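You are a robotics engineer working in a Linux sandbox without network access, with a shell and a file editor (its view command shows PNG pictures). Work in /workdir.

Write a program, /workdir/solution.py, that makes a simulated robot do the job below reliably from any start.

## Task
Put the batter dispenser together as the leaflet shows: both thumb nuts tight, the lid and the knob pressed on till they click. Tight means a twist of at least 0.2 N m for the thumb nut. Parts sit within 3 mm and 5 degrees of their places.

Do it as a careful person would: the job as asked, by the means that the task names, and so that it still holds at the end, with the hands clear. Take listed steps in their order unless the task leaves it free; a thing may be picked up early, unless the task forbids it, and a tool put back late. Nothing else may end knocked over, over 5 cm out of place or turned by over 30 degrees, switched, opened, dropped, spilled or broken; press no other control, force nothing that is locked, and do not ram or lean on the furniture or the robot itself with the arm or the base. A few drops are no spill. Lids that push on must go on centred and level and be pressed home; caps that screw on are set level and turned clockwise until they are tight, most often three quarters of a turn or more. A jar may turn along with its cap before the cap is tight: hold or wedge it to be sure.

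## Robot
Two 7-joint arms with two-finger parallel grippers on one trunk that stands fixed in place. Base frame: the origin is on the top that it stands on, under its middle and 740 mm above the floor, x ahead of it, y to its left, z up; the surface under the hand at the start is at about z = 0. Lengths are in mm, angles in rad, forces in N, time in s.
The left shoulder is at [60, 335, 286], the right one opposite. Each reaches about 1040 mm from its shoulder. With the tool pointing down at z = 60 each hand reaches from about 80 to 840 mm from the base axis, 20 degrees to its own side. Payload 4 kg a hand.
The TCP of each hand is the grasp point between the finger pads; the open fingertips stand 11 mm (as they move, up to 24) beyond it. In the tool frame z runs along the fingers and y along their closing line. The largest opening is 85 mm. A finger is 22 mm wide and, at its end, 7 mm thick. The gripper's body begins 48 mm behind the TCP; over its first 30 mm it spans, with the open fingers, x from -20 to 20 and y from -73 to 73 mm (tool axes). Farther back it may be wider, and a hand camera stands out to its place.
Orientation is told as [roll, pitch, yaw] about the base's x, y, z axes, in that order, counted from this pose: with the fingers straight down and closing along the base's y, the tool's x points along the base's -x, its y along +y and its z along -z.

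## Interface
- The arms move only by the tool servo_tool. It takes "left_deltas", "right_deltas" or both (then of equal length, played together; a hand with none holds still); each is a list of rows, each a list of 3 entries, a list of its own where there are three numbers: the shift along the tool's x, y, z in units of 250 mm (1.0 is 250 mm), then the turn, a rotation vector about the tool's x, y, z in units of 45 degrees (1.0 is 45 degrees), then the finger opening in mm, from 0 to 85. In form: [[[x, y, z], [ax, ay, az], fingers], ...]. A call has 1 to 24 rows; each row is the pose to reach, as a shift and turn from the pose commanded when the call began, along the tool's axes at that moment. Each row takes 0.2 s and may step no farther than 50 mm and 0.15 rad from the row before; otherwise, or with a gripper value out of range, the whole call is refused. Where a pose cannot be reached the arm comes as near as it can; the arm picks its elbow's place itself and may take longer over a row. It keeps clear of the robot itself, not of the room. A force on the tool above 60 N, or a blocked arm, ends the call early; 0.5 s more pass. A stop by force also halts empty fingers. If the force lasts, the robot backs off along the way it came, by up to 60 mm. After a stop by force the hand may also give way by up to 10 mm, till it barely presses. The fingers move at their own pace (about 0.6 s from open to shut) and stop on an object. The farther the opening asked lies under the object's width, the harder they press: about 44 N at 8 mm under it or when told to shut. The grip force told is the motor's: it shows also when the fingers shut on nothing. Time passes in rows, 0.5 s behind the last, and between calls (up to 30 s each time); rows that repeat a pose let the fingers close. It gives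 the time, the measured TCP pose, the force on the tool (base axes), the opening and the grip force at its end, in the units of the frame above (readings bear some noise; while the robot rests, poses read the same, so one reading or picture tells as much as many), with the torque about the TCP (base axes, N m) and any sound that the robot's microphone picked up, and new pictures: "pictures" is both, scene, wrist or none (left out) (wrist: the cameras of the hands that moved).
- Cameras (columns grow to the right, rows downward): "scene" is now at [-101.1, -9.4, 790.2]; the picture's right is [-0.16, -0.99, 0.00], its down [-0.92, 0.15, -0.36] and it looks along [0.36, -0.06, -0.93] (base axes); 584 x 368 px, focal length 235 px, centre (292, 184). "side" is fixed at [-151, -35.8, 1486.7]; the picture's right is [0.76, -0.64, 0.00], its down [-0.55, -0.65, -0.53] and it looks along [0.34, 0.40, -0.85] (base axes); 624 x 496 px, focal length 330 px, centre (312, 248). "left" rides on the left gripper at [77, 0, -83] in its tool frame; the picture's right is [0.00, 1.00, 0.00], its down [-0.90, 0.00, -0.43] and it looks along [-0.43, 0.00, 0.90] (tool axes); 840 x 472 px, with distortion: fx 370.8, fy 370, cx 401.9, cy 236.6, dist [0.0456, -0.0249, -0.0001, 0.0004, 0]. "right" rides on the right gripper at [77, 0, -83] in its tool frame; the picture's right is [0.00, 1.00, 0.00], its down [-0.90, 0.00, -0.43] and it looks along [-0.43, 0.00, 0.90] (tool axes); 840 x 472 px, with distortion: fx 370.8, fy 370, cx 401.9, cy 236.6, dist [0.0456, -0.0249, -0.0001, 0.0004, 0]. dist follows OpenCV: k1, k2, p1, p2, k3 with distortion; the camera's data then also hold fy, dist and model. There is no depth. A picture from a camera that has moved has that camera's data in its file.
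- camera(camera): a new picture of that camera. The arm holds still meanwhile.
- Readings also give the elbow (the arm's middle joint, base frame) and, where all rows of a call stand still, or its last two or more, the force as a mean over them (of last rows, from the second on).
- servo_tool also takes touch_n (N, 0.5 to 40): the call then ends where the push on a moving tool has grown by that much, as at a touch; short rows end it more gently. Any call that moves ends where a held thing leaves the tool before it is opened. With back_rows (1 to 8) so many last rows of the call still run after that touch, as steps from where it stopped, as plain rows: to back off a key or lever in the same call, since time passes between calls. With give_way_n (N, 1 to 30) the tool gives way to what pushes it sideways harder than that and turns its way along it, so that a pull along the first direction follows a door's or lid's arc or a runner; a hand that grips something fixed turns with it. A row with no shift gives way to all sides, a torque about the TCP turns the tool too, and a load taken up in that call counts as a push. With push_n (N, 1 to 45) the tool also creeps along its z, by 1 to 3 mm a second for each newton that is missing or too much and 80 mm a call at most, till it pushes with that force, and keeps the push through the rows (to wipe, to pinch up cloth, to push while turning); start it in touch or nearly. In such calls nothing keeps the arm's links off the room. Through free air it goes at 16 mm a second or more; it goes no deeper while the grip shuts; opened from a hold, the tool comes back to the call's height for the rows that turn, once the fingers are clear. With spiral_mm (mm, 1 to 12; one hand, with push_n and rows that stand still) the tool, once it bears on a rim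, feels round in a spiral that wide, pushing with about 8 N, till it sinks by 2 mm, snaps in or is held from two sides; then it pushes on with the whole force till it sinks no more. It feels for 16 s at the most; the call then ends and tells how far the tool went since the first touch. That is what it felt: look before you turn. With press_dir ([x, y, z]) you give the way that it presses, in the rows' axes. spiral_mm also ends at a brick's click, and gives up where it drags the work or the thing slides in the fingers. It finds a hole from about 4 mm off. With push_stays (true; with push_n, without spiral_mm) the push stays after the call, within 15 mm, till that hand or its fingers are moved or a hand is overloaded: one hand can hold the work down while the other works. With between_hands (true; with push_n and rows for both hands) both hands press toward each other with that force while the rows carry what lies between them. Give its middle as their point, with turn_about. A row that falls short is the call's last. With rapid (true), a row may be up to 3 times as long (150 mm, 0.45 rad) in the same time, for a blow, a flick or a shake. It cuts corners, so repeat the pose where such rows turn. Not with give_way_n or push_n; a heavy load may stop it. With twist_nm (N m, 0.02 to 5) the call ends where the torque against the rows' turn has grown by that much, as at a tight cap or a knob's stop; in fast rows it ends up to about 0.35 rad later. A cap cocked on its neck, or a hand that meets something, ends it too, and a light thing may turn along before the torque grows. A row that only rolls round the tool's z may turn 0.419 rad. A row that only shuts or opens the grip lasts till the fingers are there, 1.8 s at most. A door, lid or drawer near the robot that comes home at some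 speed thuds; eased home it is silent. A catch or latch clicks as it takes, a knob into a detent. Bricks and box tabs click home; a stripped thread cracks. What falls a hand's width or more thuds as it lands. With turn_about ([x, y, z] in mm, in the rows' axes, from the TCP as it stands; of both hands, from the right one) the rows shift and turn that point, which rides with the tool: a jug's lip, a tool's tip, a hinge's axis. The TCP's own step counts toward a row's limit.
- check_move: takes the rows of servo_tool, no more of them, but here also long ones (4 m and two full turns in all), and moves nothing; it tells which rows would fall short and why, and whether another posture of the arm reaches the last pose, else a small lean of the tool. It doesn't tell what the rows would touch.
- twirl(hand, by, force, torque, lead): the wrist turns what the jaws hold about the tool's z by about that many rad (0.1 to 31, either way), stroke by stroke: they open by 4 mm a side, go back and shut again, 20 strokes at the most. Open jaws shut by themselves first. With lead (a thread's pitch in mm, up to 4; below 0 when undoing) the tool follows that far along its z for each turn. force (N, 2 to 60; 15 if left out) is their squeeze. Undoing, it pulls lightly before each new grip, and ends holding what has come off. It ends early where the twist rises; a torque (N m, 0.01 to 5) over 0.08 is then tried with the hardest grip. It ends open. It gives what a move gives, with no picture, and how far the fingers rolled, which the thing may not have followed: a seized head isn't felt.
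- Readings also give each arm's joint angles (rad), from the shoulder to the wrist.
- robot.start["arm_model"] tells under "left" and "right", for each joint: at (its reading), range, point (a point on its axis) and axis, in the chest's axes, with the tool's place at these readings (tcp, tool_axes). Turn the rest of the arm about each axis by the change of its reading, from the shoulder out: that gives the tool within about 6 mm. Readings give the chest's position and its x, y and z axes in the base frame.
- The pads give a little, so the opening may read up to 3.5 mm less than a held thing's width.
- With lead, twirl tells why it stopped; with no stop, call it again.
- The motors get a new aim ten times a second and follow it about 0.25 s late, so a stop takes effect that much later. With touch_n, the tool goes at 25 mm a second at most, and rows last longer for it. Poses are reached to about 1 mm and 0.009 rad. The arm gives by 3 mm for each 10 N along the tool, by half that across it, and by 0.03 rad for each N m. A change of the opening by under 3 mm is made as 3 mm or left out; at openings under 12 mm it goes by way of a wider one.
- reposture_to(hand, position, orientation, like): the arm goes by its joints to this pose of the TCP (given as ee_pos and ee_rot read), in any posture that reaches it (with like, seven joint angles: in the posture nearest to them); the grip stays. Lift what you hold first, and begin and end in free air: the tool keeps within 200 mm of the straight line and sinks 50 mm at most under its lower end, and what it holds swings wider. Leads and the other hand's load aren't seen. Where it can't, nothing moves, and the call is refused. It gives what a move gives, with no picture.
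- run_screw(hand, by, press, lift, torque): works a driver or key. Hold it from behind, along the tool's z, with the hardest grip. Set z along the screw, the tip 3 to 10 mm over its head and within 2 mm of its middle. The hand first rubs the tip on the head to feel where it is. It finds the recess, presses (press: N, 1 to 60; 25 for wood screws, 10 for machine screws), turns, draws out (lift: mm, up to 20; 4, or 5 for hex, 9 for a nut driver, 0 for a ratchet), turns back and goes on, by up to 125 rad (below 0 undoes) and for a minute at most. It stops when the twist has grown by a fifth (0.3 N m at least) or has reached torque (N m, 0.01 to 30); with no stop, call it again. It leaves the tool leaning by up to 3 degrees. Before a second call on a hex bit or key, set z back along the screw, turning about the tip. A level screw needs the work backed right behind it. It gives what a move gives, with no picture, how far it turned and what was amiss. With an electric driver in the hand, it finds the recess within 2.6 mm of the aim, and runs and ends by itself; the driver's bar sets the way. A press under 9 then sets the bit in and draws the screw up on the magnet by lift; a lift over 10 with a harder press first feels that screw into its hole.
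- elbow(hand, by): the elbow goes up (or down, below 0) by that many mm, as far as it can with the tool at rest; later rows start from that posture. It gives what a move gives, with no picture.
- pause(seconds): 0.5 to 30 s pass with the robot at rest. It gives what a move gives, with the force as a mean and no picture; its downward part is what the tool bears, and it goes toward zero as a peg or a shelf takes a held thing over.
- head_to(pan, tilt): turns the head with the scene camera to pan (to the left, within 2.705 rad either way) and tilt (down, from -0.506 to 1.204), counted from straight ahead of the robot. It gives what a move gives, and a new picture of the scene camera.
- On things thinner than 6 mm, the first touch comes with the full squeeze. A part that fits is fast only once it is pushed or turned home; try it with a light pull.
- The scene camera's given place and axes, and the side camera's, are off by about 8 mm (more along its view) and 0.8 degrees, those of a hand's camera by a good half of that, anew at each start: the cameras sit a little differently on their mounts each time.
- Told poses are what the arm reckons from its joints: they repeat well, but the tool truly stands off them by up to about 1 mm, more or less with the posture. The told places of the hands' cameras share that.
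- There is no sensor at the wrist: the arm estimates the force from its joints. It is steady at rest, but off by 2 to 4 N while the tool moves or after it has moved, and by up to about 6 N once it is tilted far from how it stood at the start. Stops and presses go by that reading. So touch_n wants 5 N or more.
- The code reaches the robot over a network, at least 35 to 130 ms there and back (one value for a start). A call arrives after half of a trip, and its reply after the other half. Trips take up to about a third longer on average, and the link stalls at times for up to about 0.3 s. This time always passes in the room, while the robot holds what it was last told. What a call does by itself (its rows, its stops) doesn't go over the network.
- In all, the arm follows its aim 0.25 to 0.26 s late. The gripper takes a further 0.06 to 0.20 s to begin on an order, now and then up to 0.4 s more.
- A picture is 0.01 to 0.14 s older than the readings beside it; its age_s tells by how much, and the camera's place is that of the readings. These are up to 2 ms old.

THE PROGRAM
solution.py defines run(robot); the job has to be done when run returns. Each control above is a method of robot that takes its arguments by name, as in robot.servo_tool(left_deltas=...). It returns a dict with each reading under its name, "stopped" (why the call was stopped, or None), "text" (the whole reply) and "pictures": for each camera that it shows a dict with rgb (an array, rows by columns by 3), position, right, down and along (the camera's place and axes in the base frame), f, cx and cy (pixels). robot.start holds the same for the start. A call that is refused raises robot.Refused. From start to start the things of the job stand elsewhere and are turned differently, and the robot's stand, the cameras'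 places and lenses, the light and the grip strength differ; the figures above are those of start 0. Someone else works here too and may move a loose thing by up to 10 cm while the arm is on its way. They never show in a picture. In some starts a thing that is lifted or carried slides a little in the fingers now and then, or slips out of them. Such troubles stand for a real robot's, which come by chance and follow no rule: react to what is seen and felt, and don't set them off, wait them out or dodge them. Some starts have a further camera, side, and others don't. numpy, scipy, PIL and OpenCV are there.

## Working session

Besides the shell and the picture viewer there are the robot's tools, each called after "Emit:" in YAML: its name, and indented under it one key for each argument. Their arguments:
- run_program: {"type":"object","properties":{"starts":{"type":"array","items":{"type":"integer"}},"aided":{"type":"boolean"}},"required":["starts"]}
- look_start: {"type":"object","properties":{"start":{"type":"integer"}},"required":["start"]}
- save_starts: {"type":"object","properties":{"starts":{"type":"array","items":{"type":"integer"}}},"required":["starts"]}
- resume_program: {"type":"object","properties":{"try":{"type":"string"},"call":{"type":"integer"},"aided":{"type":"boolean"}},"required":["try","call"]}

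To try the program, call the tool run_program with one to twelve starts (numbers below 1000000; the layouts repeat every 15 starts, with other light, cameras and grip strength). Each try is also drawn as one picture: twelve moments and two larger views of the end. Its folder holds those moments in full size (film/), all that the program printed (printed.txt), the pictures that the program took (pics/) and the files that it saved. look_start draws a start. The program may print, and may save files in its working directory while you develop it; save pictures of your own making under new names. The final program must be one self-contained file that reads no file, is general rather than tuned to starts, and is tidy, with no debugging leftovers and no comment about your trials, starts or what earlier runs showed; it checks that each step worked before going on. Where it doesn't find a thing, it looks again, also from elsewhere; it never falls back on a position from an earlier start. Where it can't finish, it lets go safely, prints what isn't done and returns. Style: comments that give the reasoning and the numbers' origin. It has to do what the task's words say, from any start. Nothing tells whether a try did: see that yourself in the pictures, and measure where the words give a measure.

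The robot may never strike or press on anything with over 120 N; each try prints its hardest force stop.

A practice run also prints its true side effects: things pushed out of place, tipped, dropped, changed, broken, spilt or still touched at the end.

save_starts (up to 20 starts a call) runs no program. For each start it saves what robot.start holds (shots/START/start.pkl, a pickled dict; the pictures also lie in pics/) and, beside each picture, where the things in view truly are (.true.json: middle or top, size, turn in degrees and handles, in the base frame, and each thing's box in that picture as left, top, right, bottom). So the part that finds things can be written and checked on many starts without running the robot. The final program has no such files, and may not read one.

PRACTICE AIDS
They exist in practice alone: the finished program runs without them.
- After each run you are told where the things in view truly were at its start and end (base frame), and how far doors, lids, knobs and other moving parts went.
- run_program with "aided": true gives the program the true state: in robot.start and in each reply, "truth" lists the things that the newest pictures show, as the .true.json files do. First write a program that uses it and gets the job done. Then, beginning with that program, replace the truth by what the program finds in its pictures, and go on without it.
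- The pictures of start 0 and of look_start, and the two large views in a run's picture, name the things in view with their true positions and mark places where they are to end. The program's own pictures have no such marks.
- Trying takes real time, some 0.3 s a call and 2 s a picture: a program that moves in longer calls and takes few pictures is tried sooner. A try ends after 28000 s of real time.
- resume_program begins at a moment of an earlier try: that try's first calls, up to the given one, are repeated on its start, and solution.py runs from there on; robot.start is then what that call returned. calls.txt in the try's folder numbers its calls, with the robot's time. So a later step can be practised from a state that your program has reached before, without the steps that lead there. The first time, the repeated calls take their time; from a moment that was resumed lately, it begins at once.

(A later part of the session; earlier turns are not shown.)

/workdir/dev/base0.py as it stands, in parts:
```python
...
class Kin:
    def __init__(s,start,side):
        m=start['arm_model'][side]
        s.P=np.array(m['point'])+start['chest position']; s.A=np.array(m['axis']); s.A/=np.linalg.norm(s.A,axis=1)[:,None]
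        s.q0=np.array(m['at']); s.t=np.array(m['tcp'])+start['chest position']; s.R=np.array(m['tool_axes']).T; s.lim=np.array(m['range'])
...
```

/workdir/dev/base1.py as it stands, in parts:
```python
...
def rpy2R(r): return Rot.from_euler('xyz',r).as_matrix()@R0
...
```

View /tmp/a.png

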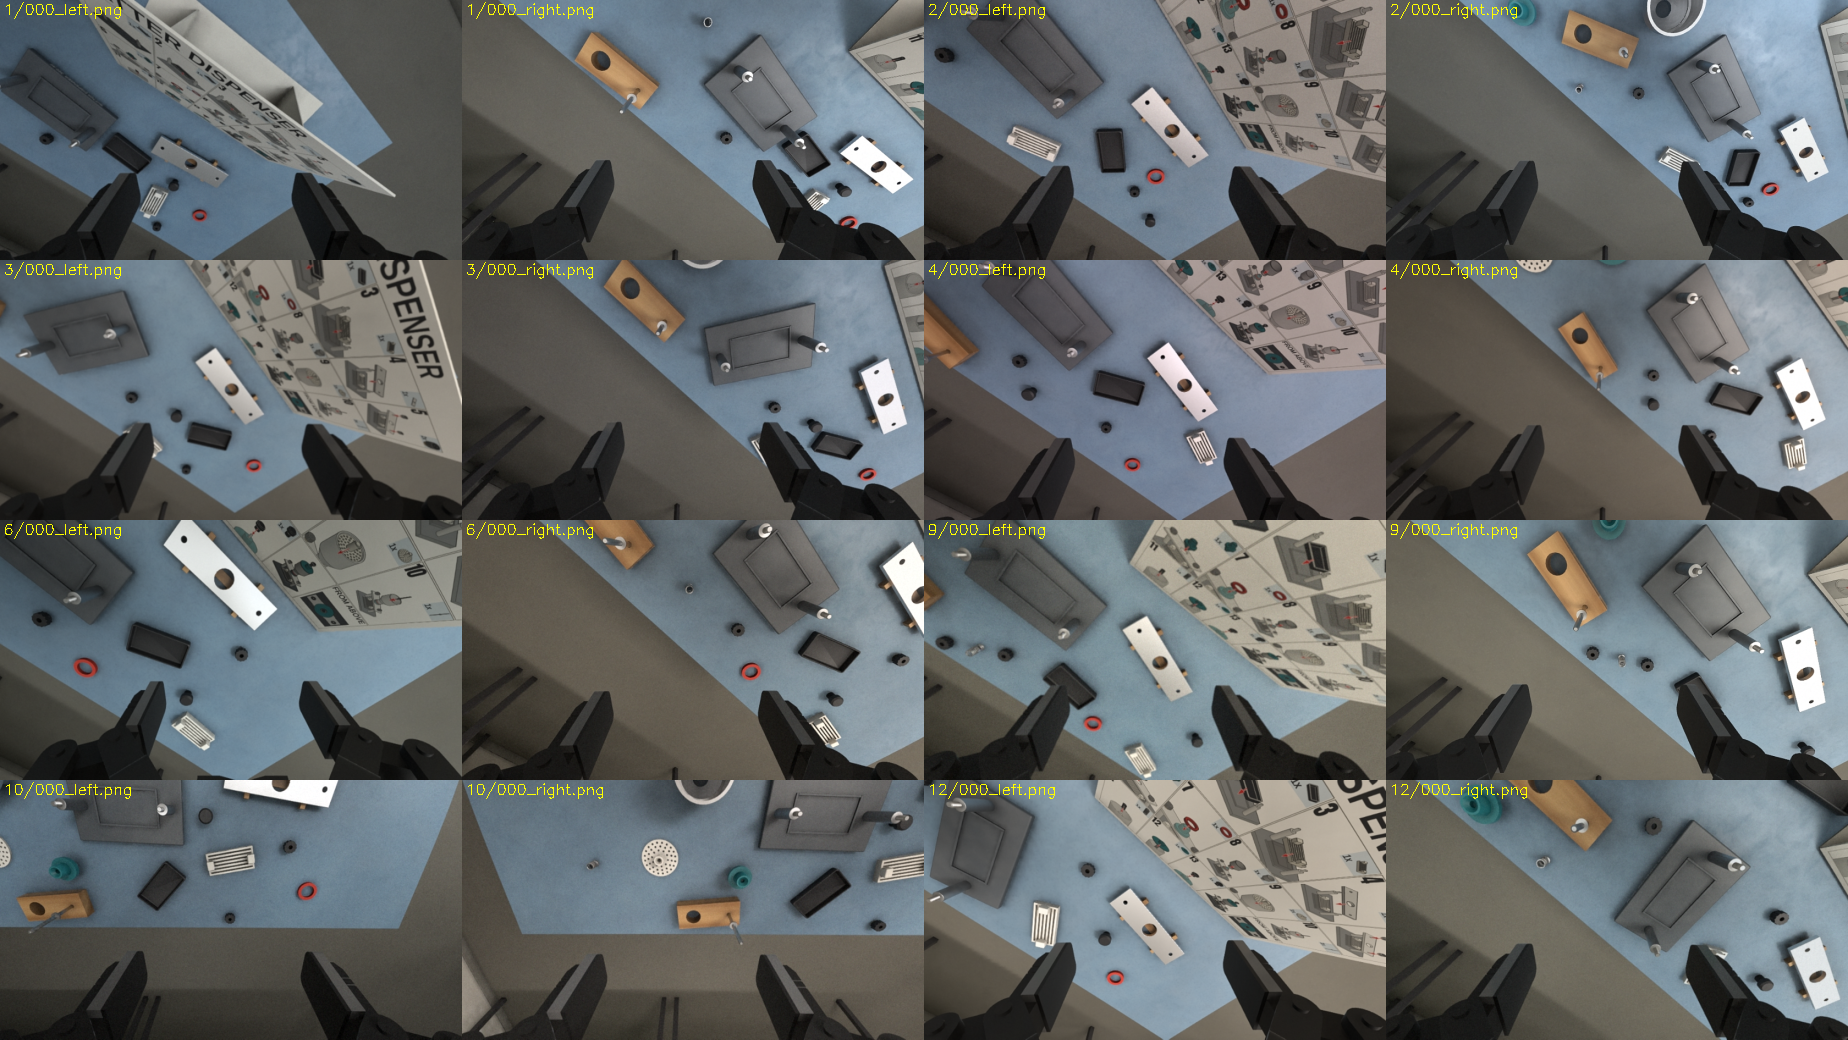

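```bash
mkdir -p /workdir/src; cd /workdir; cat > src/00_head.py <<'E'
import cv2
import numpy as np
from scipy.spatial.transform import Rotation

UP = np.array([0.0, 0.0, 1.0])


# ---------------------------------------------------------------- poses

def wrap(angle, period=2 * np.pi):
    """The angle brought into half a period either side of zero."""
    return (angle + period / 2) % period - period / 2


def turn(rotvec):
    return Rotation.from_rotvec(rotvec).as_matrix()


def rotvec_of(matrix):
    return Rotation.from_matrix(matrix).as_rotvec()


def heading(vector):
    return float(np.arctan2(vector[1], vector[0]))


def level(angle):
    """The level unit vector with this heading."""
    return np.array([np.cos(angle), np.sin(angle), 0.0])


class Pose:
    """A place p and axes R (as columns) in some frame."""

    def __init__(self, p=(0, 0, 0), R=None):
        self.p = np.array(p, float)
        self.R = np.eye(3) if R is None else np.array(R, float)

    @staticmethod
    def upright(x, y, z=0.0, yaw=0.0):
        return Pose((x, y, z), turn(UP * yaw))

    def __mul__(self, other):
        return Pose(self.R @ other.p + self.p, self.R @ other.R)

    def inverse(self):
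        return Pose(-self.R.T @ self.p, self.R.T)

    def outer(self, points):
        return np.asarray(points) @ self.R.T + self.p

    def inner(self, points):
        return (np.asarray(points) - self.p) @ self.R

    def shifted(self, shift):
        return Pose(self.p + shift, self.R)

    def raised(self, height):
        return self.shifted(UP * height)

    def turned(self, rotvec, about=None):
        about = self.p if about is None else about
        return Pose(turn(rotvec) @ (self.p - about) + about, turn(rotvec) @ self.R)

    @property
    def yaw(self):
        """Heading of the x axis, read off y so that it also holds for a tool that leans."""
        return heading(self.R[:, 1]) - np.pi / 2

    @property
    def tilt(self):
        return float(np.arccos(np.clip(self.R[2, 2], -1, 1)))
E
cat > src/10_solids.py <<'E'


# ---------------------------------------------------------------- shapes

def box_distance(excess):
    """Signed distance from a box, given how far a point lies beyond each pair of faces."""
    outside = np.sqrt(sum(np.maximum(e, 0) ** 2 for e in excess))
    return outside + np.minimum(np.maximum.reduce(excess), 0)


def line_samples(a, b, spacing):
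    a, b = np.array(a, float), np.array(b, float)
    length = np.linalg.norm(b - a)
    count = max(1, int(length / spacing))
    steps = (np.arange(count) + 0.5) / count
    return a + steps[:, None] * (b - a), np.tile((b - a) / length, (count, 1))


def circle_samples(radius, z, x, spacing):
    angle = np.linspace(0, 2 * np.pi, max(12, int(2 * np.pi * radius / spacing)), endpoint=False)
    c, s = np.cos(angle), np.sin(angle)
    return np.c_[x + radius * c, radius * s, z + 0 * c], np.c_[-s, c, 0 * c]


class Round:
    """A cylinder or cone about an upright axis at x, with or without a bore.

    radius and bore are one number or a (bottom, top) pair.
    """

    def __init__(self, radius, z0, z1, bore=0.0, x=0.0):
        self.radius, self.bore = np.broadcast_to(radius, 2), np.broadcast_to(bore, 2)
        self.z, self.x = (z0, z1), x

    def distance(self, points):
        z = points[..., 2]
        rho = np.hypot(points[..., 0] - self.x, points[..., 1])
        radial = rho - np.interp(z, self.z, self.radius)
        if self.bore.any():
            radial = np.maximum(radial, np.interp(z, self.z, self.bore) - rho)
        return box_distance([radial, np.maximum(self.z[0] - z, z - self.z[1])])

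    def edges(self, eye, spacing):
        found = [circle_samples(r, z, self.x, spacing)
                 for radii in (self.radius, self.bore) for r, z in zip(radii, self.z) if r > 0]
        # The outline of the mantle lies where the line of sight grazes it.
        sight = eye - (self.x, 0, self.z[0])
        slope = (self.radius[1] - self.radius[0]) / (self.z[1] - self.z[0])
        graze = (self.radius[0] + slope * sight[2]) / max(np.hypot(*sight[:2]), 1e-6)
        if abs(graze) < 1:
            for side in (-1, 1):
                out = level(heading(sight) + side * np.arccos(graze))
                ends = [out * r + (self.x, 0, z) for r, z in zip(self.radius, self.z)]
                found.append(line_samples(*ends, spacing))
        return found


class Box:
    """A box with its middle over (x, y); with a wall it is a frame, open above and below."""

    def __init__(self, length, width, z0, z1, wall=0.0, x=0.0, y=0.0):
        self.half = np.array([length, width, z1 - z0]) / 2
        self.middle = np.array([x, y, (z0 + z1) / 2])
        self.wall = wall

    def distance(self, points):
        x, y, z = np.moveaxis(np.abs(points - self.middle) - self.half, -1, 0)
        if self.wall:
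            return np.maximum(box_distance([x, y, z]), -np.maximum(x, y) - self.wall)
        return box_distance([x, y, z])

    def edges(self, eye, spacing):
        signs = np.array([[1, 1, 1], [-1, 1, 1], [-1, -1, 1], [1, -1, 1]])
        top = self.middle + signs * self.half
        foot = top - UP * 2 * self.half[2]
        loops = [top, foot]
        if self.wall:
            loops.append(top - signs * (self.wall, self.wall, 0))
        found = [line_samples(loop[i - 1], loop[i], spacing) for loop in loops for i in range(4)]
        return found + [line_samples(a, b, spacing) for a, b in zip(foot, top)]


class Shape:
    """Solids that make up one thing, and holes (radius, z, x) of which only the rim counts."""

    def __init__(self, *solids, holes=()):
        self.solids, self.holes = solids, holes

    def distance(self, points):
        return np.minimum.reduce([solid.distance(points) for solid in self.solids])

    def edges(self, eye, spacing):
        """Points on the edges seen from eye, hidden or not, and the edges' directions."""
        found = [edge for solid in self.solids for edge in solid.edges(eye, spacing)]
        found += [circle_samples(*hole, spacing) for hole in self.holes]
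        return np.vstack([f[0] for f in found]), np.vstack([f[1] for f in found])
E
cat > dev/meas.py <<'E'
import pickle,sys
for f in ('00_head','10_solids'): exec(open(f'/workdir/src/{f}.py').read())
np.set_printoptions(suppress=True,precision=2,linewidth=200)
class View:
    def __init__(s,pic,mount,told=None):
        s.pic=pic; s.mount=mount
        R=np.array([pic['right'],pic['down'],pic['along']]).T; u,_,vt=np.linalg.svd(R)
        s.told=told or Pose(pic['position'],u@vt)
        s.img=cv2.GaussianBlur(np.sqrt(pic['rgb'].astype(np.float32)+8),(0,0),0.7)
    @property
    def pose(s): return s.told*Pose(s.mount[:3],turn(s.mount[3:]))
    def project(s,P):
        c=s.pose.inner(P); x=c[...,0]/c[...,2]; y=c[...,1]/c[...,2]; k1,k2,p1,p2,k3=s.pic['dist']; r=x*x+y*y; g=1+r*(k1+r*k2)
        return np.stack([(x*g+2*p1*x*y+p2*(r+2*x*x))*s.pic['f']+s.pic['cx'],(y*g+p1*(r+2*y*y)+2*p2*x*y)*s.pic['fy']+s.pic['cy']],-1)
    def sample(s,uv):
        sh=uv.shape[:-1]; uv=uv.reshape(sh[0],-1,2).astype(np.float32)
        return cv2.remap(s.img,uv,None,cv2.INTER_LINEAR,borderMode=cv2.BORDER_REPLICATE).reshape(*sh,3)
def visible(v,shape,pose,spacing=2.):
    eye=pose.inner(v.pose.p); P,T=shape.edges(eye,spacing)
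    d=eye-P; d/=np.linalg.norm(d,axis=1)[:,None]
    st=np.r_[np.arange(1,12,1.),np.arange(12,130,2.)]
    ok=shape.distance(P[:,None]+d[:,None]*st[:,None]).min(1)>-0.05
    P,T=pose.outer(P[ok]),T[ok]@pose.R.T
    uv=v.project(P); ok=(uv>8).all(1)&(uv[:,0]<832)&(uv[:,1]<464)&(v.pose.inner(P)[:,2]>30)
    ok&=~((uv[:,1]>285)&(np.abs(uv[:,0]-402)>110))
    return P[ok],T[ok]
def match(v,P,T,w):
    uv=v.project(P); t=v.project(P+T*0.1)-uv; t/=np.linalg.norm(t,axis=1)[:,None]+1e-9; n=np.c_[-t[:,1],t[:,0]]
    o=np.arange(-w-1,w+1.01,0.5)
    pr=sum(v.sample(uv[:,None]+n[:,None]*o[:,None]+t[:,None]*k) for k in(-1.5,0,1.5))/3
    g=np.linalg.norm(pr[:,2:]-pr[:,:-2],axis=2); o=o[1:-1]
    pk=(g[:,1:-1]>=g[:,2:])&(g[:,1:-1]>g[:,:-2]); sc=g[:,1:-1]*pk*np.exp(-.5*(o[1:-1]/w)**2)
    i=sc.argmax(1)+1; a=np.arange(len(i)); l,m,r=g[a,i-1],g[a,i],g[a,i+1]
    off=o[i]+0.25*(l-r)/np.minimum(l-2*m+r,-1e-6)
    wt=np.clip((m-0.12)/0.5,0,1)*(sc.max(1)>0)
    G=np.stack([((v.project(P+e*0.1)-uv)*n).sum(1)/0.1 for e in np.eye(3)],1)
    return np.where(wt>0,off,0),wt,G
def draw(v,things,sc=3,c=None,half=None):
    im=cv2.resize(np.clip(v.pic['rgb'][...,::-1]*1.3,0,255).astype(np.uint8),None,fx=sc,fy=sc,interpolation=cv2.INTER_CUBIC)
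    for sh,po in things:
        P,T=visible(v,sh,po,2.)
        for u in v.project(P): cv2.circle(im,tuple(np.round((u+.5)*sc-.5).astype(int)),1,(0,255,255),-1)
    if c is not None:
        u=(v.project(np.array(c,float))*sc).astype(int); im=cv2.getRectSubPix(im,(2*half,2*half),(float(u[0]),float(u[1])))
    return im[::-1,::-1]
def bundle(obs,poses,mount,widths=(12,12,8,8,5,5,3,3,2,2,2),fixmount=False,dof=(0,1,5)):
    names=list(poses)
    for w in widths:
        A=np.zeros((6+6*len(names),)*2); b=np.zeros(len(A)); rs=[]
        for v,n,sh in obs:
            P,T=visible(v,sh,poses[n])
            if len(P)<5: continue
            off,wt,G=match(v,P,T,w); wt=wt/(1+(off/(0.35*w))**2)**2/len(P)*100
            J=np.zeros((len(P),len(A))); k=6+6*names.index(n); c=v.pose
            J[:,k:k+3]=G; J[:,k+3:k+6]=np.cross(P-poses[n].p,G)
            J[:,:3]=-G@c.R; J[:,3:6]=-np.cross(P-c.p,G)@c.R
            A+=J.T@(J*wt[:,None]); b+=J.T@(wt*off); rs.append((wt*off**2).sum()/wt.sum())
        pr=np.full(6,1e12); pr[list(dof)]=1e-2
        A+=np.diag(np.r_[[1e12]*6 if fixmount else [1e-2]*3+[1e3]*3,np.tile(pr,len(names))])
        x=np.linalg.solve(A,b); mount+=x[:6]
        for i,n in enumerate(names): poses[n]=poses[n].turned(x[9+6*i:12+6*i]).shifted(x[6+6*i:9+6*i])
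    return np.sqrt(np.mean(rs))
E
cat > /tmp/c.py <<'E'
exec(open('/workdir/dev/meas.py').read())
L=pickle.load(open('runs/005_start0/log.pkl','rb'))
S={'stand':Shape(Box(210,130,0,12)),'bridge':Shape(Box(200,54,14,22),holes=[(16.5,22,0),(4.5,22,85),(4.5,22,-85)]),'tray':Shape(Box(110,58,0,18)),'ring':Shape(Round(21,0,8,14)),'strainer':Shape(Round(38.5,0,4),Round(10,4,28)),'nut':Shape(Round(12.5,4,18,4.2)),'hopper':Shape(Round(44,50,100,39)),'lid':Shape(Round(45.5,9,13),Round(15,13,33,4.2))}
T={'stand':(369,147,42),'bridge':(529,349,45),'tray':(727,371,-114),'ring':(603,124,0),'strainer':(234,-229,0),'nut':(534,59,0),'hopper':(143,106,0),'lid':(80,-95,0)}
for mode in ('cam','tool'):
    mount=np.zeros(6)
    poses={n:Pose.upright(x,y,0,np.radians(a)) for n,(x,y,a) in T.items()}
    obs=[]
    for e in L:
        if e['tag'] in S:
            told=None
            if mode=='tool':
                r=e['read']; told=Pose(r['left_ee_pos'],Rotation.from_euler('xyz',r['left_ee_rot']).as_matrix()@np.diag([-1,1,-1]))*Pose((77,0,-83),np.array([[0,1,0],[-.9031,0,-.4294],[-.4294,0,.9031]]).T)
            obs.append((View(e['pic'],mount,told),e['tag'],S[e['tag']]))
    print(mode,bundle(obs,poses,mount),mount[:3],np.degrees(mount[3:]))
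    for v,n,sh in obs:
        p={n:poses[n]}; r=bundle([(v,n,sh)],p,mount,(4,3,2,2),True)
        print('  ',n,poses[n].p[:2]-T[n][:2],p[n].p-poses[n].p,round(r,2))
E
python3 /tmp/c.py
```

```text
cam 0.4217700373958506 [ 2.65 -1.66  1.41] [-0.11  0.04 -0.32]
   stand [0.55 2.66] [-1.02  0.5  -0.  ] 0.39
   stand [0.55 2.66] [ 0.45 -0.08  0.  ] 0.42
   stand [0.55 2.66] [0.51 0.26 0.  ] 0.57
   stand [0.55 2.66] [-0.28 -0.07 -0.  ] 0.32
   tray [-0.49  2.37] [-0.11  0.23 -0.  ] 0.31
   tray [-0.49  2.37] [ 0.05  0.02 -0.  ] 0.27
   tray [-0.49  2.37] [ 0.14  0.2  -0.  ] 0.4
   tray [-0.49  2.37] [-0.22 -0.73 -0.  ] 0.39
   bridge [-0.11  1.87] [-0.04  0.03 -0.  ] 0.22
   bridge [-0.11  1.87] [ 0.15 -0.41 -0.  ] 0.24
   bridge [-0.11  1.87] [ 0.21  0.3  -0.  ] 0.33
   nut [-0.18  1.51] [ 0.12 -0.04 -0.  ] 0.47
   nut [-0.18  1.51] [-0.33 -0.18 -0.  ] 0.35
   nut [-0.18  1.51] [-0.14 -0.15  0.  ] 0.41
   nut [-0.18  1.51] [-0.14  0.32 -0.  ] 0.32
   ring [-0.17  1.54] [-0.08 -0.17  0.  ] 0.39
   ring [-0.17  1.54] [-0.07 -0.05 -0.  ] 0.39
   ring [-0.17  1.54] [ 0.27  0.02 -0.  ] 0.37
   ring [-0.17  1.54] [-0.17  0.37  0.  ] 0.32
   strainer [0.45 1.76] [0.05 0.26 0.  ] 0.45
   strainer [0.45 1.76] [0.05 0.15 0.  ] 0.43
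   strainer [0.45 1.76] [ 0.05 -0.08  0.  ] 0.36
   strainer [0.45 1.76] [-0.14 -0.1   0.  ] 0.45
   lid [-0.42  1.33] [-0.17  0.3  -0.  ] 0.44
   lid [-0.42  1.33] [ 0.13 -0.03 -0.  ] 0.41
   lid [-0.42  1.33] [ 0.02 -0.11 -0.  ] 0.33
   hopper [0.37 0.75] [-0.05  0.11  0.  ] 0.46
   hopper [0.37 0.75] [0.01 0.12 0.  ] 0.29
   hopper [0.37 0.75] [-0.04  0.03  0.  ] 0.52
tool 0.439007057244179 [ 2.48 -1.77  1.57] [-0.23  0.07  0.06]
   stand [0.66 1.66] [-0.69  0.37 -0.  ] 0.35
   stand [0.66 1.66] [ 0.75 -0.07  0.  ] 0.44
   stand [0.66 1.66] [0.15 0.01 0.  ] 0.55
   stand [0.66 1.66] [-0.12 -0.12 -0.  ] 0.32
   tray [0.96 0.56] [ 0.26  0.22 -0.  ] 0.3
   tray [0.96 0.56] [-0.02  0.06 -0.  ] 0.21
   tray [0.96 0.56] [ 0.22  0.   -0.  ] 0.46
   tray [0.96 0.56] [-0.33 -0.23 -0.  ] 0.42
   bridge [0.63 0.48] [-0.01 -0.43 -0.  ] 0.22
   bridge [0.63 0.48] [-0.13  0.4   0.  ] 0.3
   bridge [0.63 0.48] [-0.16  0.43 -0.  ] 0.33
   nut [ 0.3  -0.17] [0.13 0.28 0.  ] 0.48
   nut [ 0.3  -0.17] [-0.15 -0.25 -0.  ] 0.39
   nut [ 0.3  -0.17] [-0.36 -0.14  0.  ] 0.37
   nut [ 0.3  -0.17] [-0.27  0.35 -0.  ] 0.33
   ring [ 0.66 -0.11] [-0.13 -0.29  0.  ] 0.39
   ring [ 0.66 -0.11] [-0.07 -0.02  0.  ] 0.39
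   ring [ 0.66 -0.11] [ 0.25  0.17 -0.  ] 0.36
   ring [ 0.66 -0.11] [0.03 0.25 0.  ] 0.34
   strainer [ 0.91 -0.05] [0.05 0.31 0.  ] 0.47
   strainer [ 0.91 -0.05] [0.17 0.16 0.  ] 0.42
   strainer [ 0.91 -0.05] [-0.02 -0.47  0.  ] 0.39
   strainer [ 0.91 -0.05] [-0.12  0.16  0.  ] 0.45
   lid [ 0.27 -0.07] [ 0.1   0.09 -0.  ] 0.41
   lid [ 0.27 -0.07] [-0.09  0.22 -0.  ] 0.41
   lid [ 0.27 -0.07] [-0.11 -0.12 -0.  ] 0.34
   hopper [0.69 0.01] [-0.12  0.16  0.  ] 0.34
   hopper [0.69 0.01] [0.21 0.09 0.  ] 0.29
   hopper [0.69 0.01] [ 0.02 -0.14  0.  ] 0.47
```

```bash
cd /workdir; python3 - <<'E'
import pickle,numpy as np,sys
sys.path.insert(0,'dev')
from base1 import *
np.set_printoptions(precision=2)
L=pickle.load(open('runs/005_start0/log.pkl','rb'))
M=np.array([[0,1,0],[-.9031,0,-.4294],[-.4294,0,.9031]]).T
A=[];b=[]
for e in L:
    p=e['pic'];r=e['read'];R=rpy2R(r['left_ee_rot']);C=np.array([p['right'],p['down'],p['along']]).T
    Rt=C@M.T; t=np.array(r['left_ee_pos'])
    d=p['position']-t-Rt@[76.6,0,-82.8]
    if len(A)%3==0: print(e['tag'],t,d,1000*Rot.from_matrix(Rt@R.T).as_rotvec(),r['chest axes'][0],r['chest position'])
    A.append(np.c_[Rt,np.eye(3),np.cross(np.eye(3),t).T]); b.append(p['position']-t)
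A=np.vstack(A);b=np.hstack(b);x=np.linalg.lstsq(A,b)[0];print(x[:6],x[6:]*1000,(A@x-b).std())
for s in range(15):
  d=pickle.load(open(f'shots/{s}/start.pkl','rb'));o=[]
  for side in('left','right'):
    p=d['pictures'][side];C=np.array([p['right'],p['down'],p['along']]).T@M.T
    o.append(p['position']-d[side+'_ee_pos']-C@[76.6,0,-82.8]); o.append(np.array(d['arm_model'][side]['tcp'])+d['chest position']-d[side+'_ee_pos'])
  print(s,*o)
E
```

```text
stand [364.9 113.3 202.2] [-0.4   1.25  0.04] [0.33 0.47 1.62] [1.0, 0.0, 0.0] [-0.0, 0.0, 285.7]
stand [369.  126.3 204.6] [-0.47  1.07  0.28] [-1.39 -1.1   1.16] [1.0, 0.0, 0.0] [-0.0, 0.0, 285.7]
tray [675.3 330.6  82.1] [-1.24  1.59 -0.19] [-0.12  0.    1.03] [1.0, 0.0, 0.0] [-0.0, 0.0, 285.7]
grid [575.7 192.4  91.9] [-0.7   1.39  0.15] [-0.11  0.    2.13] [1.0, 0.0, 0.0] [-0.0, 0.0, 285.7]
bridge [538.5 329.6 142.4] [-0.48  1.54  0.56] [1.71 0.87 1.74] [1.0, 0.0, 0.0] [-0.0, 0.0, 285.7]
nut [534.8  67.   69.9] [-0.45  1.19  0.04] [-1.44 -0.98  2.79] [1.0, 0.0, 0.0] [-0.0, 0.0, 285.7]
nut [527.5  35.1 192.3] [-0.25  1.73  0.29] [-1.44 -1.09  1.12] [1.0, 0.0, 0.0] [-0.0, 0.0, 285.7]
ring [574.5 116.5  58.9] [-0.38  1.47 -0.23] [-0.57 -0.04  1.89] [1.0, 0.0, 0.0] [-0.0, 0.0, 285.7]
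knob [690.8 172.8  73.3] [-0.82  1.81 -0.16] [-0.42 -0.26 -0.05] [1.0, 0.0, 0.0] [-0.0, 0.0, 285.7]
rod [329.3 -92.2 204.6] [-0.63  1.26  0.11] [0.58 0.35 1.86] [1.0, 0.0, 0.0] [-0.0, 0.0, 285.7]
rod [329.6 -81.9 205.7] [-0.16  1.52  0.01] [-0.21  0.89  2.19] [1.0, 0.0, 0.0] [-0.0, 0.0, 285.7]
strainer [ 259.  -200.2   83. ] [-0.68  2.14 -0.35] [1.32 1.34 1.13] [1.0, 0.0, 0.0] [-0.0, 0.0, 285.7]
spring [216.2 -76.3  85.3] [-0.88  1.7   0.41] [-0.76 -1.82  1.24] [1.0, 0.0, 0.0] [-0.0, 0.0, 285.7]
lid [ 82.7 -92.5 105.9] [-0.57  1.81  0.33] [-0.66  5.49  0.16] [1.0, 0.0, 0.0] [-0.0, 0.0, 285.7]
hopper [155.7 122.3 184.7] [-0.25  1.33  0.58] [-2.42  0.45  1.38] [1.0, 0.0, 0.0] [-0.0, 0.0, 285.7]
[ 76.75   0.07 -83.01  -0.61   1.59   0.19] [0.89 0.81 0.08] 0.19727889098720153
0 [-0.91  1.7   0.39] [ 0.1 -0.1  0.1] [-0.84  0.32 -0.55] [-0.1  0.  -0.1]
1 [-0.52  2.02 -0.1 ] [ 0.2 -0.2  0.1] [-1.    0.56 -0.8 ] [ 0.  -0.3  0.1]
2 [-1.   -1.35  0.07] [-0.1 -0.2  0. ] [ 0.05 -0.39 -0.66] [-0.   0.1  0. ]
3 [-0.37 -0.91  0.11] [ 0.3 -0.1  0. ] [ 0.22 -0.36 -0.19] [ 0.1 -0.1  0.1]
4 [0.96 0.73 0.64] [ 0.2 -0.2  0.2] [-0.12  0.36 -0.43] [ 0.  -0.2  0. ]
5 [-1.44  1.26  0.06] [ 0.1 -0.1  0. ] [-0.81  0.16 -0.52] [-0.1  0.2  0. ]
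6 [ 1.36  0.89 -0.95] [ 0.1 -0.1  0.1] [-0.08  0.7  -0.4 ] [-0.1 -0.1  0.1]
7 [-0.51 -1.68  0.3 ] [ 0.3 -0.1  0.2] [ 0.14 -0.49 -0.27] [ 0.  -0.1  0.3]
8 [0.94 0.94 0.23] [ 0.1 -0.   0.1] [-0.    0.75 -0.71] [ 0.1 -0.1  0.1]
9 [1.29 0.14 0.28] [ 0.2 -0.4  0.1] [ 0.39  0.38 -0.32] [ 0.2 -0.3  0. ]
10 [0.93 0.77 0.32] [-0.2 -0.2 -0.2] [ 0.06  0.32 -0.16] [ 0.1 -0.2 -0.1]
11 [-0.01 -1.74  0.48] [ 0.4 -0.2  0.3] [ 0.24 -0.83 -0.47] [-0.1 -0.3  0.3]
12 [ 1.11 -0.86  0.01] [ 0.2 -0.2 -0.2] [ 0.21 -0.03 -0.39] [-0.1 -0.2 -0.1]
13 [-0.23  1.27  0.55] [ 0.2  0.1 -0. ] [-0.24  0.3  -0.16] [ 0.1 -0.1 -0.2]
14 [ 0.15 -1.    0.3 ] [ 0.2 -0.1 -0.2] [ 0.1  -0.21 -0.41] [ 0.  -0.1 -0.3]
```

```bash
cd /workdir; cat >> dev/meas.py <<'E'
CAMAX=np.array([[0,1,0],[-.9031,0,-.4294],[-.4294,0,.9031]]).T
def mkview(e,mount):
    p=e['pic']; R=np.array([p['right'],p['down'],p['along']]).T; u,_,vt=np.linalg.svd(R); R=u@vt
    return View(p,mount,Pose(np.array(e['read'][e['cam']+'_ee_pos'])+R@CAMAX.T@[77,0,-83],R))
def refine(views,poses,make,x0,ws=(3,3,2,2,1.5,1.5,1.5),prior=1.):
    """fit shape parameters x of make(x)"""
    x=np.array(x0,float)
    for w in ws:
        A=np.eye(len(x))*prior; b=prior*(np.array(x0)-x)
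        for v,po in zip(views,poses):
            eye=po.inner(v.pose.p); sh=make(x); P,T=sh.edges(eye,2.)
            Pv,Tv=visible(v,sh,po); W=po.outer(P)
            if len(Pv)<3: continue
            idx=np.array([np.abs(W-q).sum(1).argmin() for q in Pv])
            off,wt,G=match(v,Pv,Tv,w); wt=wt/(1+(off/(0.4*w))**2)**2
            J=[]
            for k in range(len(x)):
                for eps in(1e-4,-1e-4):
                    y=x.copy(); y[k]+=eps; Q=make(y).edges(eye,2.)[0]
                    if len(Q)==len(P): break
                J.append((((Q-P)[idx]@po.R.T)*G).sum(1)/eps if len(Q)==len(P) else 0*off)
            J=np.array(J).T; A+=J.T@(J*wt[:,None]); b+=J.T@(wt*off)
        x+=np.linalg.solve(A,b)
    return x
E
cat > /tmp/c.py <<'E'
exec(open('/workdir/dev/meas.py').read())
L=pickle.load(open('runs/005_start0/log.pkl','rb'))
M={'stand':(lambda x:Shape(Box(x[0],x[1],0,x[2]),Box(x[3],x[4],x[2],x[5],wall=x[6]),*[s for k in(-1,1) for s in(Round(x[7],x[2],x[8],x=k*x[9]),Round(x[10],x[8],x[11],x=k*x[9]))]),[210,130,12,118,66,16,3,10,75,85,4,95]),
'bridge':(lambda x:Shape(Box(x[0],x[1],x[2],x[3]),holes=[(x[4],x[3],0),(x[5],x[3],x[6]),(x[5],x[3],-x[6])]),[200,54,14,22,16.5,4.5,85]),
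'tray':(lambda x:Shape(Box(x[0],x[1],0,x[2],wall=x[3]),Box(x[0]-2*x[3],x[1]-2*x[3],0,x[4])),[110,58,18,4,4]),
'grid':(lambda x:Shape(Box(x[0],x[1],0,x[2]),*[Box(x[3],x[4],x[2],x[5],x=k*x[6]) for k in(-1,1)]),[100,48,12,14,20,28,43]),
'ring':(lambda x:Shape(Round(x[0],0,x[1],x[2])),[21,8,14]),
'strainer':(lambda x:Shape(Round(x[0],0,x[1]),Round(x[2],x[1],x[3],bore=x[4])),[38.5,4,10,28,7]),
'nut':(lambda x:Shape(Round(x[0],x[1],x[2],x[3]),Round(x[4],0,x[1])),[12.5,5,18,4.2,8]),
'knob':(lambda x:Shape(Round(x[0],0,x[1]),Round(x[2],x[1],x[3]),Round((x[2],x[4]),x[3],x[5])),[9,15,14,25,11,28]),
'rod':(lambda x:Shape(Round(x[0],30,x[1]),Round(x[2],x[3],x[4])),[4,144,8,72,76]),
'spring':(lambda x:Shape(Round(x[0],0,x[1],x[2])),[7.5,32,6]),
'hopper':(lambda x:Shape(Round(x[0],x[1],x[2],x[3]),Round((x[4],x[0]),x[5],x[1],bore=(13,x[6])),Round(x[4],0,x[5],bore=x[7])),[44,50,100,39,20,25,34,13]),
'lid':(lambda x:Shape(Round(x[0],x[1],x[2]),Round(x[3],x[2],x[4],x[5])),[45.5,9,13,15,33,4.2])}
T={'stand':(369,147,42),'bridge':(529,349,45),'tray':(727,371,-114),'ring':(603,124,0),'strainer':(234,-229,0),'nut':(534,59,0),'hopper':(143,106,0),'lid':(80,-95,0),'grid':(605,223,43),'knob':(704,186,0),'rod':(340,-74,0),'spring':(212,-76,0)}
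mount=np.array([2.5,-1.7,1.5,0,0,0.])
poses={n:Pose.upright(x,y,0,np.radians(a)) for n,(x,y,a) in T.items()}
V={n:[mkview(e,mount) for e in L if e['tag']==n] for n in M}
X={n:M[n][1] for n in M}
for it in range(2):
    print(bundle([(v,n,M[n][0](X[n])) for n in M for v in V[n]],poses,mount,(6,4,3,2,2,2)),mount[:3],np.degrees(mount[3:]))
    PP={}
    for n in M:
        ps=[]
        for v in V[n]:
            p={n:poses[n]}; bundle([(v,n,M[n][0](X[n]))],p,mount,(3,2,2),True); ps.append(p[n])
        X[n]=refine(V[n],ps,M[n][0],X[n],ws=(5,4,3,2,2) if it==0 else (2,2,1.5)); PP[n]=ps
        print(n,poses[n].p[:2]-T[n][:2],X[n])
def sheet(names,sc,half,f):
    cv2.imwrite(f,np.vstack([np.hstack([draw(V[n][k],[(M[n][0](X[n]),PP[n][k])],sc,PP[n][k].p+[0,0,{'hopper':60,'rod':85,'stand':50}.get(n,14)],half) for k in (1,2)]) for n in names]))
sheet(['stand','hopper','rod'],2.2,300,'/tmp/a.png'); sheet(['grid','lid','knob'],3,300,'/tmp/b.png')
cv2.imwrite('/tmp/a.png',np.hstack([cv2.imread('/tmp/a.png'),cv2.imread('/tmp/b.png')]))
E
time python3 /tmp/c.py
```

```text
0.466732268093135 [ 3.04 -2.04  1.57] [-0.23 -0.11  0.11]
stand [1.14 0.59] [209.73 130.22  13.21 117.98  66.11  16.12   2.28   8.95  75.5   83.81   3.5   94.16]
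bridge [0.83 0.19] [200.15  53.91  14.11  21.92  15.99   4.13  82.2 ]
tray [0.43 0.21] [109.07  57.35  17.63   2.54   1.58]
grid [-0.3  0.2] [99.98 48.2  13.27 13.71 18.88 27.35 43.08]
ring [ 0.22 -0.2 ] [21.01  7.9  14.38]
strainer [ 0.65 -0.06] [38.76  3.86  9.63 28.19  6.46]
nut [ 0.18 -0.26] [12.5   5.55 17.83  3.93  8.15]
knob [0.12 0.6 ] [ 8.76 16.08 13.85 24.88 11.03 28.  ]
rod [-0.48 -0.05] [  3.56 142.59   8.03  73.    76.05]
spring [ 0.21 -0.08] [ 6.84 31.15  6.08]
hopper [ 0.76 -0.06] [44.13 50.19 99.95 39.32 21.15 24.38 34.94 14.61]
lid [ 0.27 -0.07] [45.58 11.02 11.12 14.94 33.02  3.92]
0.388874277124011 [ 2.34 -2.43  1.81] [-0.39  0.08 -0.09]
stand [1.45 0.8 ] [209.54 130.57  13.26 117.93  66.43  16.2    2.48   8.84  75.63  83.64   3.61  94.04]
bridge [0.65 0.51] [200.1   53.91  14.07  21.94  16.04   4.19  82.13]
tray [0.52 0.46] [108.98  57.32  17.63   2.35   1.54]
grid [-0.2   0.39] [100.13  48.24  13.36  13.67  18.76  27.26  43.14]
ring [ 0.53 -0.35] [21.03  7.8  14.37]
strainer [ 0.75 -0.01] [38.8   3.91  9.57 28.07  6.54]
nut [ 0.37 -0.39] [12.52  5.61 17.76  3.92  8.11]
knob [0.23 0.62] [ 8.71 16.13 13.83 24.84 11.03 27.95]
rod [-0.25  0.27] [  3.52 142.44   7.93  73.39  76.29]
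spring [ 0.61 -0.2 ] [ 6.85 31.14  5.93]
hopper [ 0.61 -0.21] [44.16 50.4  99.9  39.32 21.18 24.39 34.91 15.  ]
lid [ 0.05 -0.04] [45.57 11.05 11.09 14.98 32.96  3.93]
real	0m11.025s
user	0m13.623s
sys	0m0.569s
```

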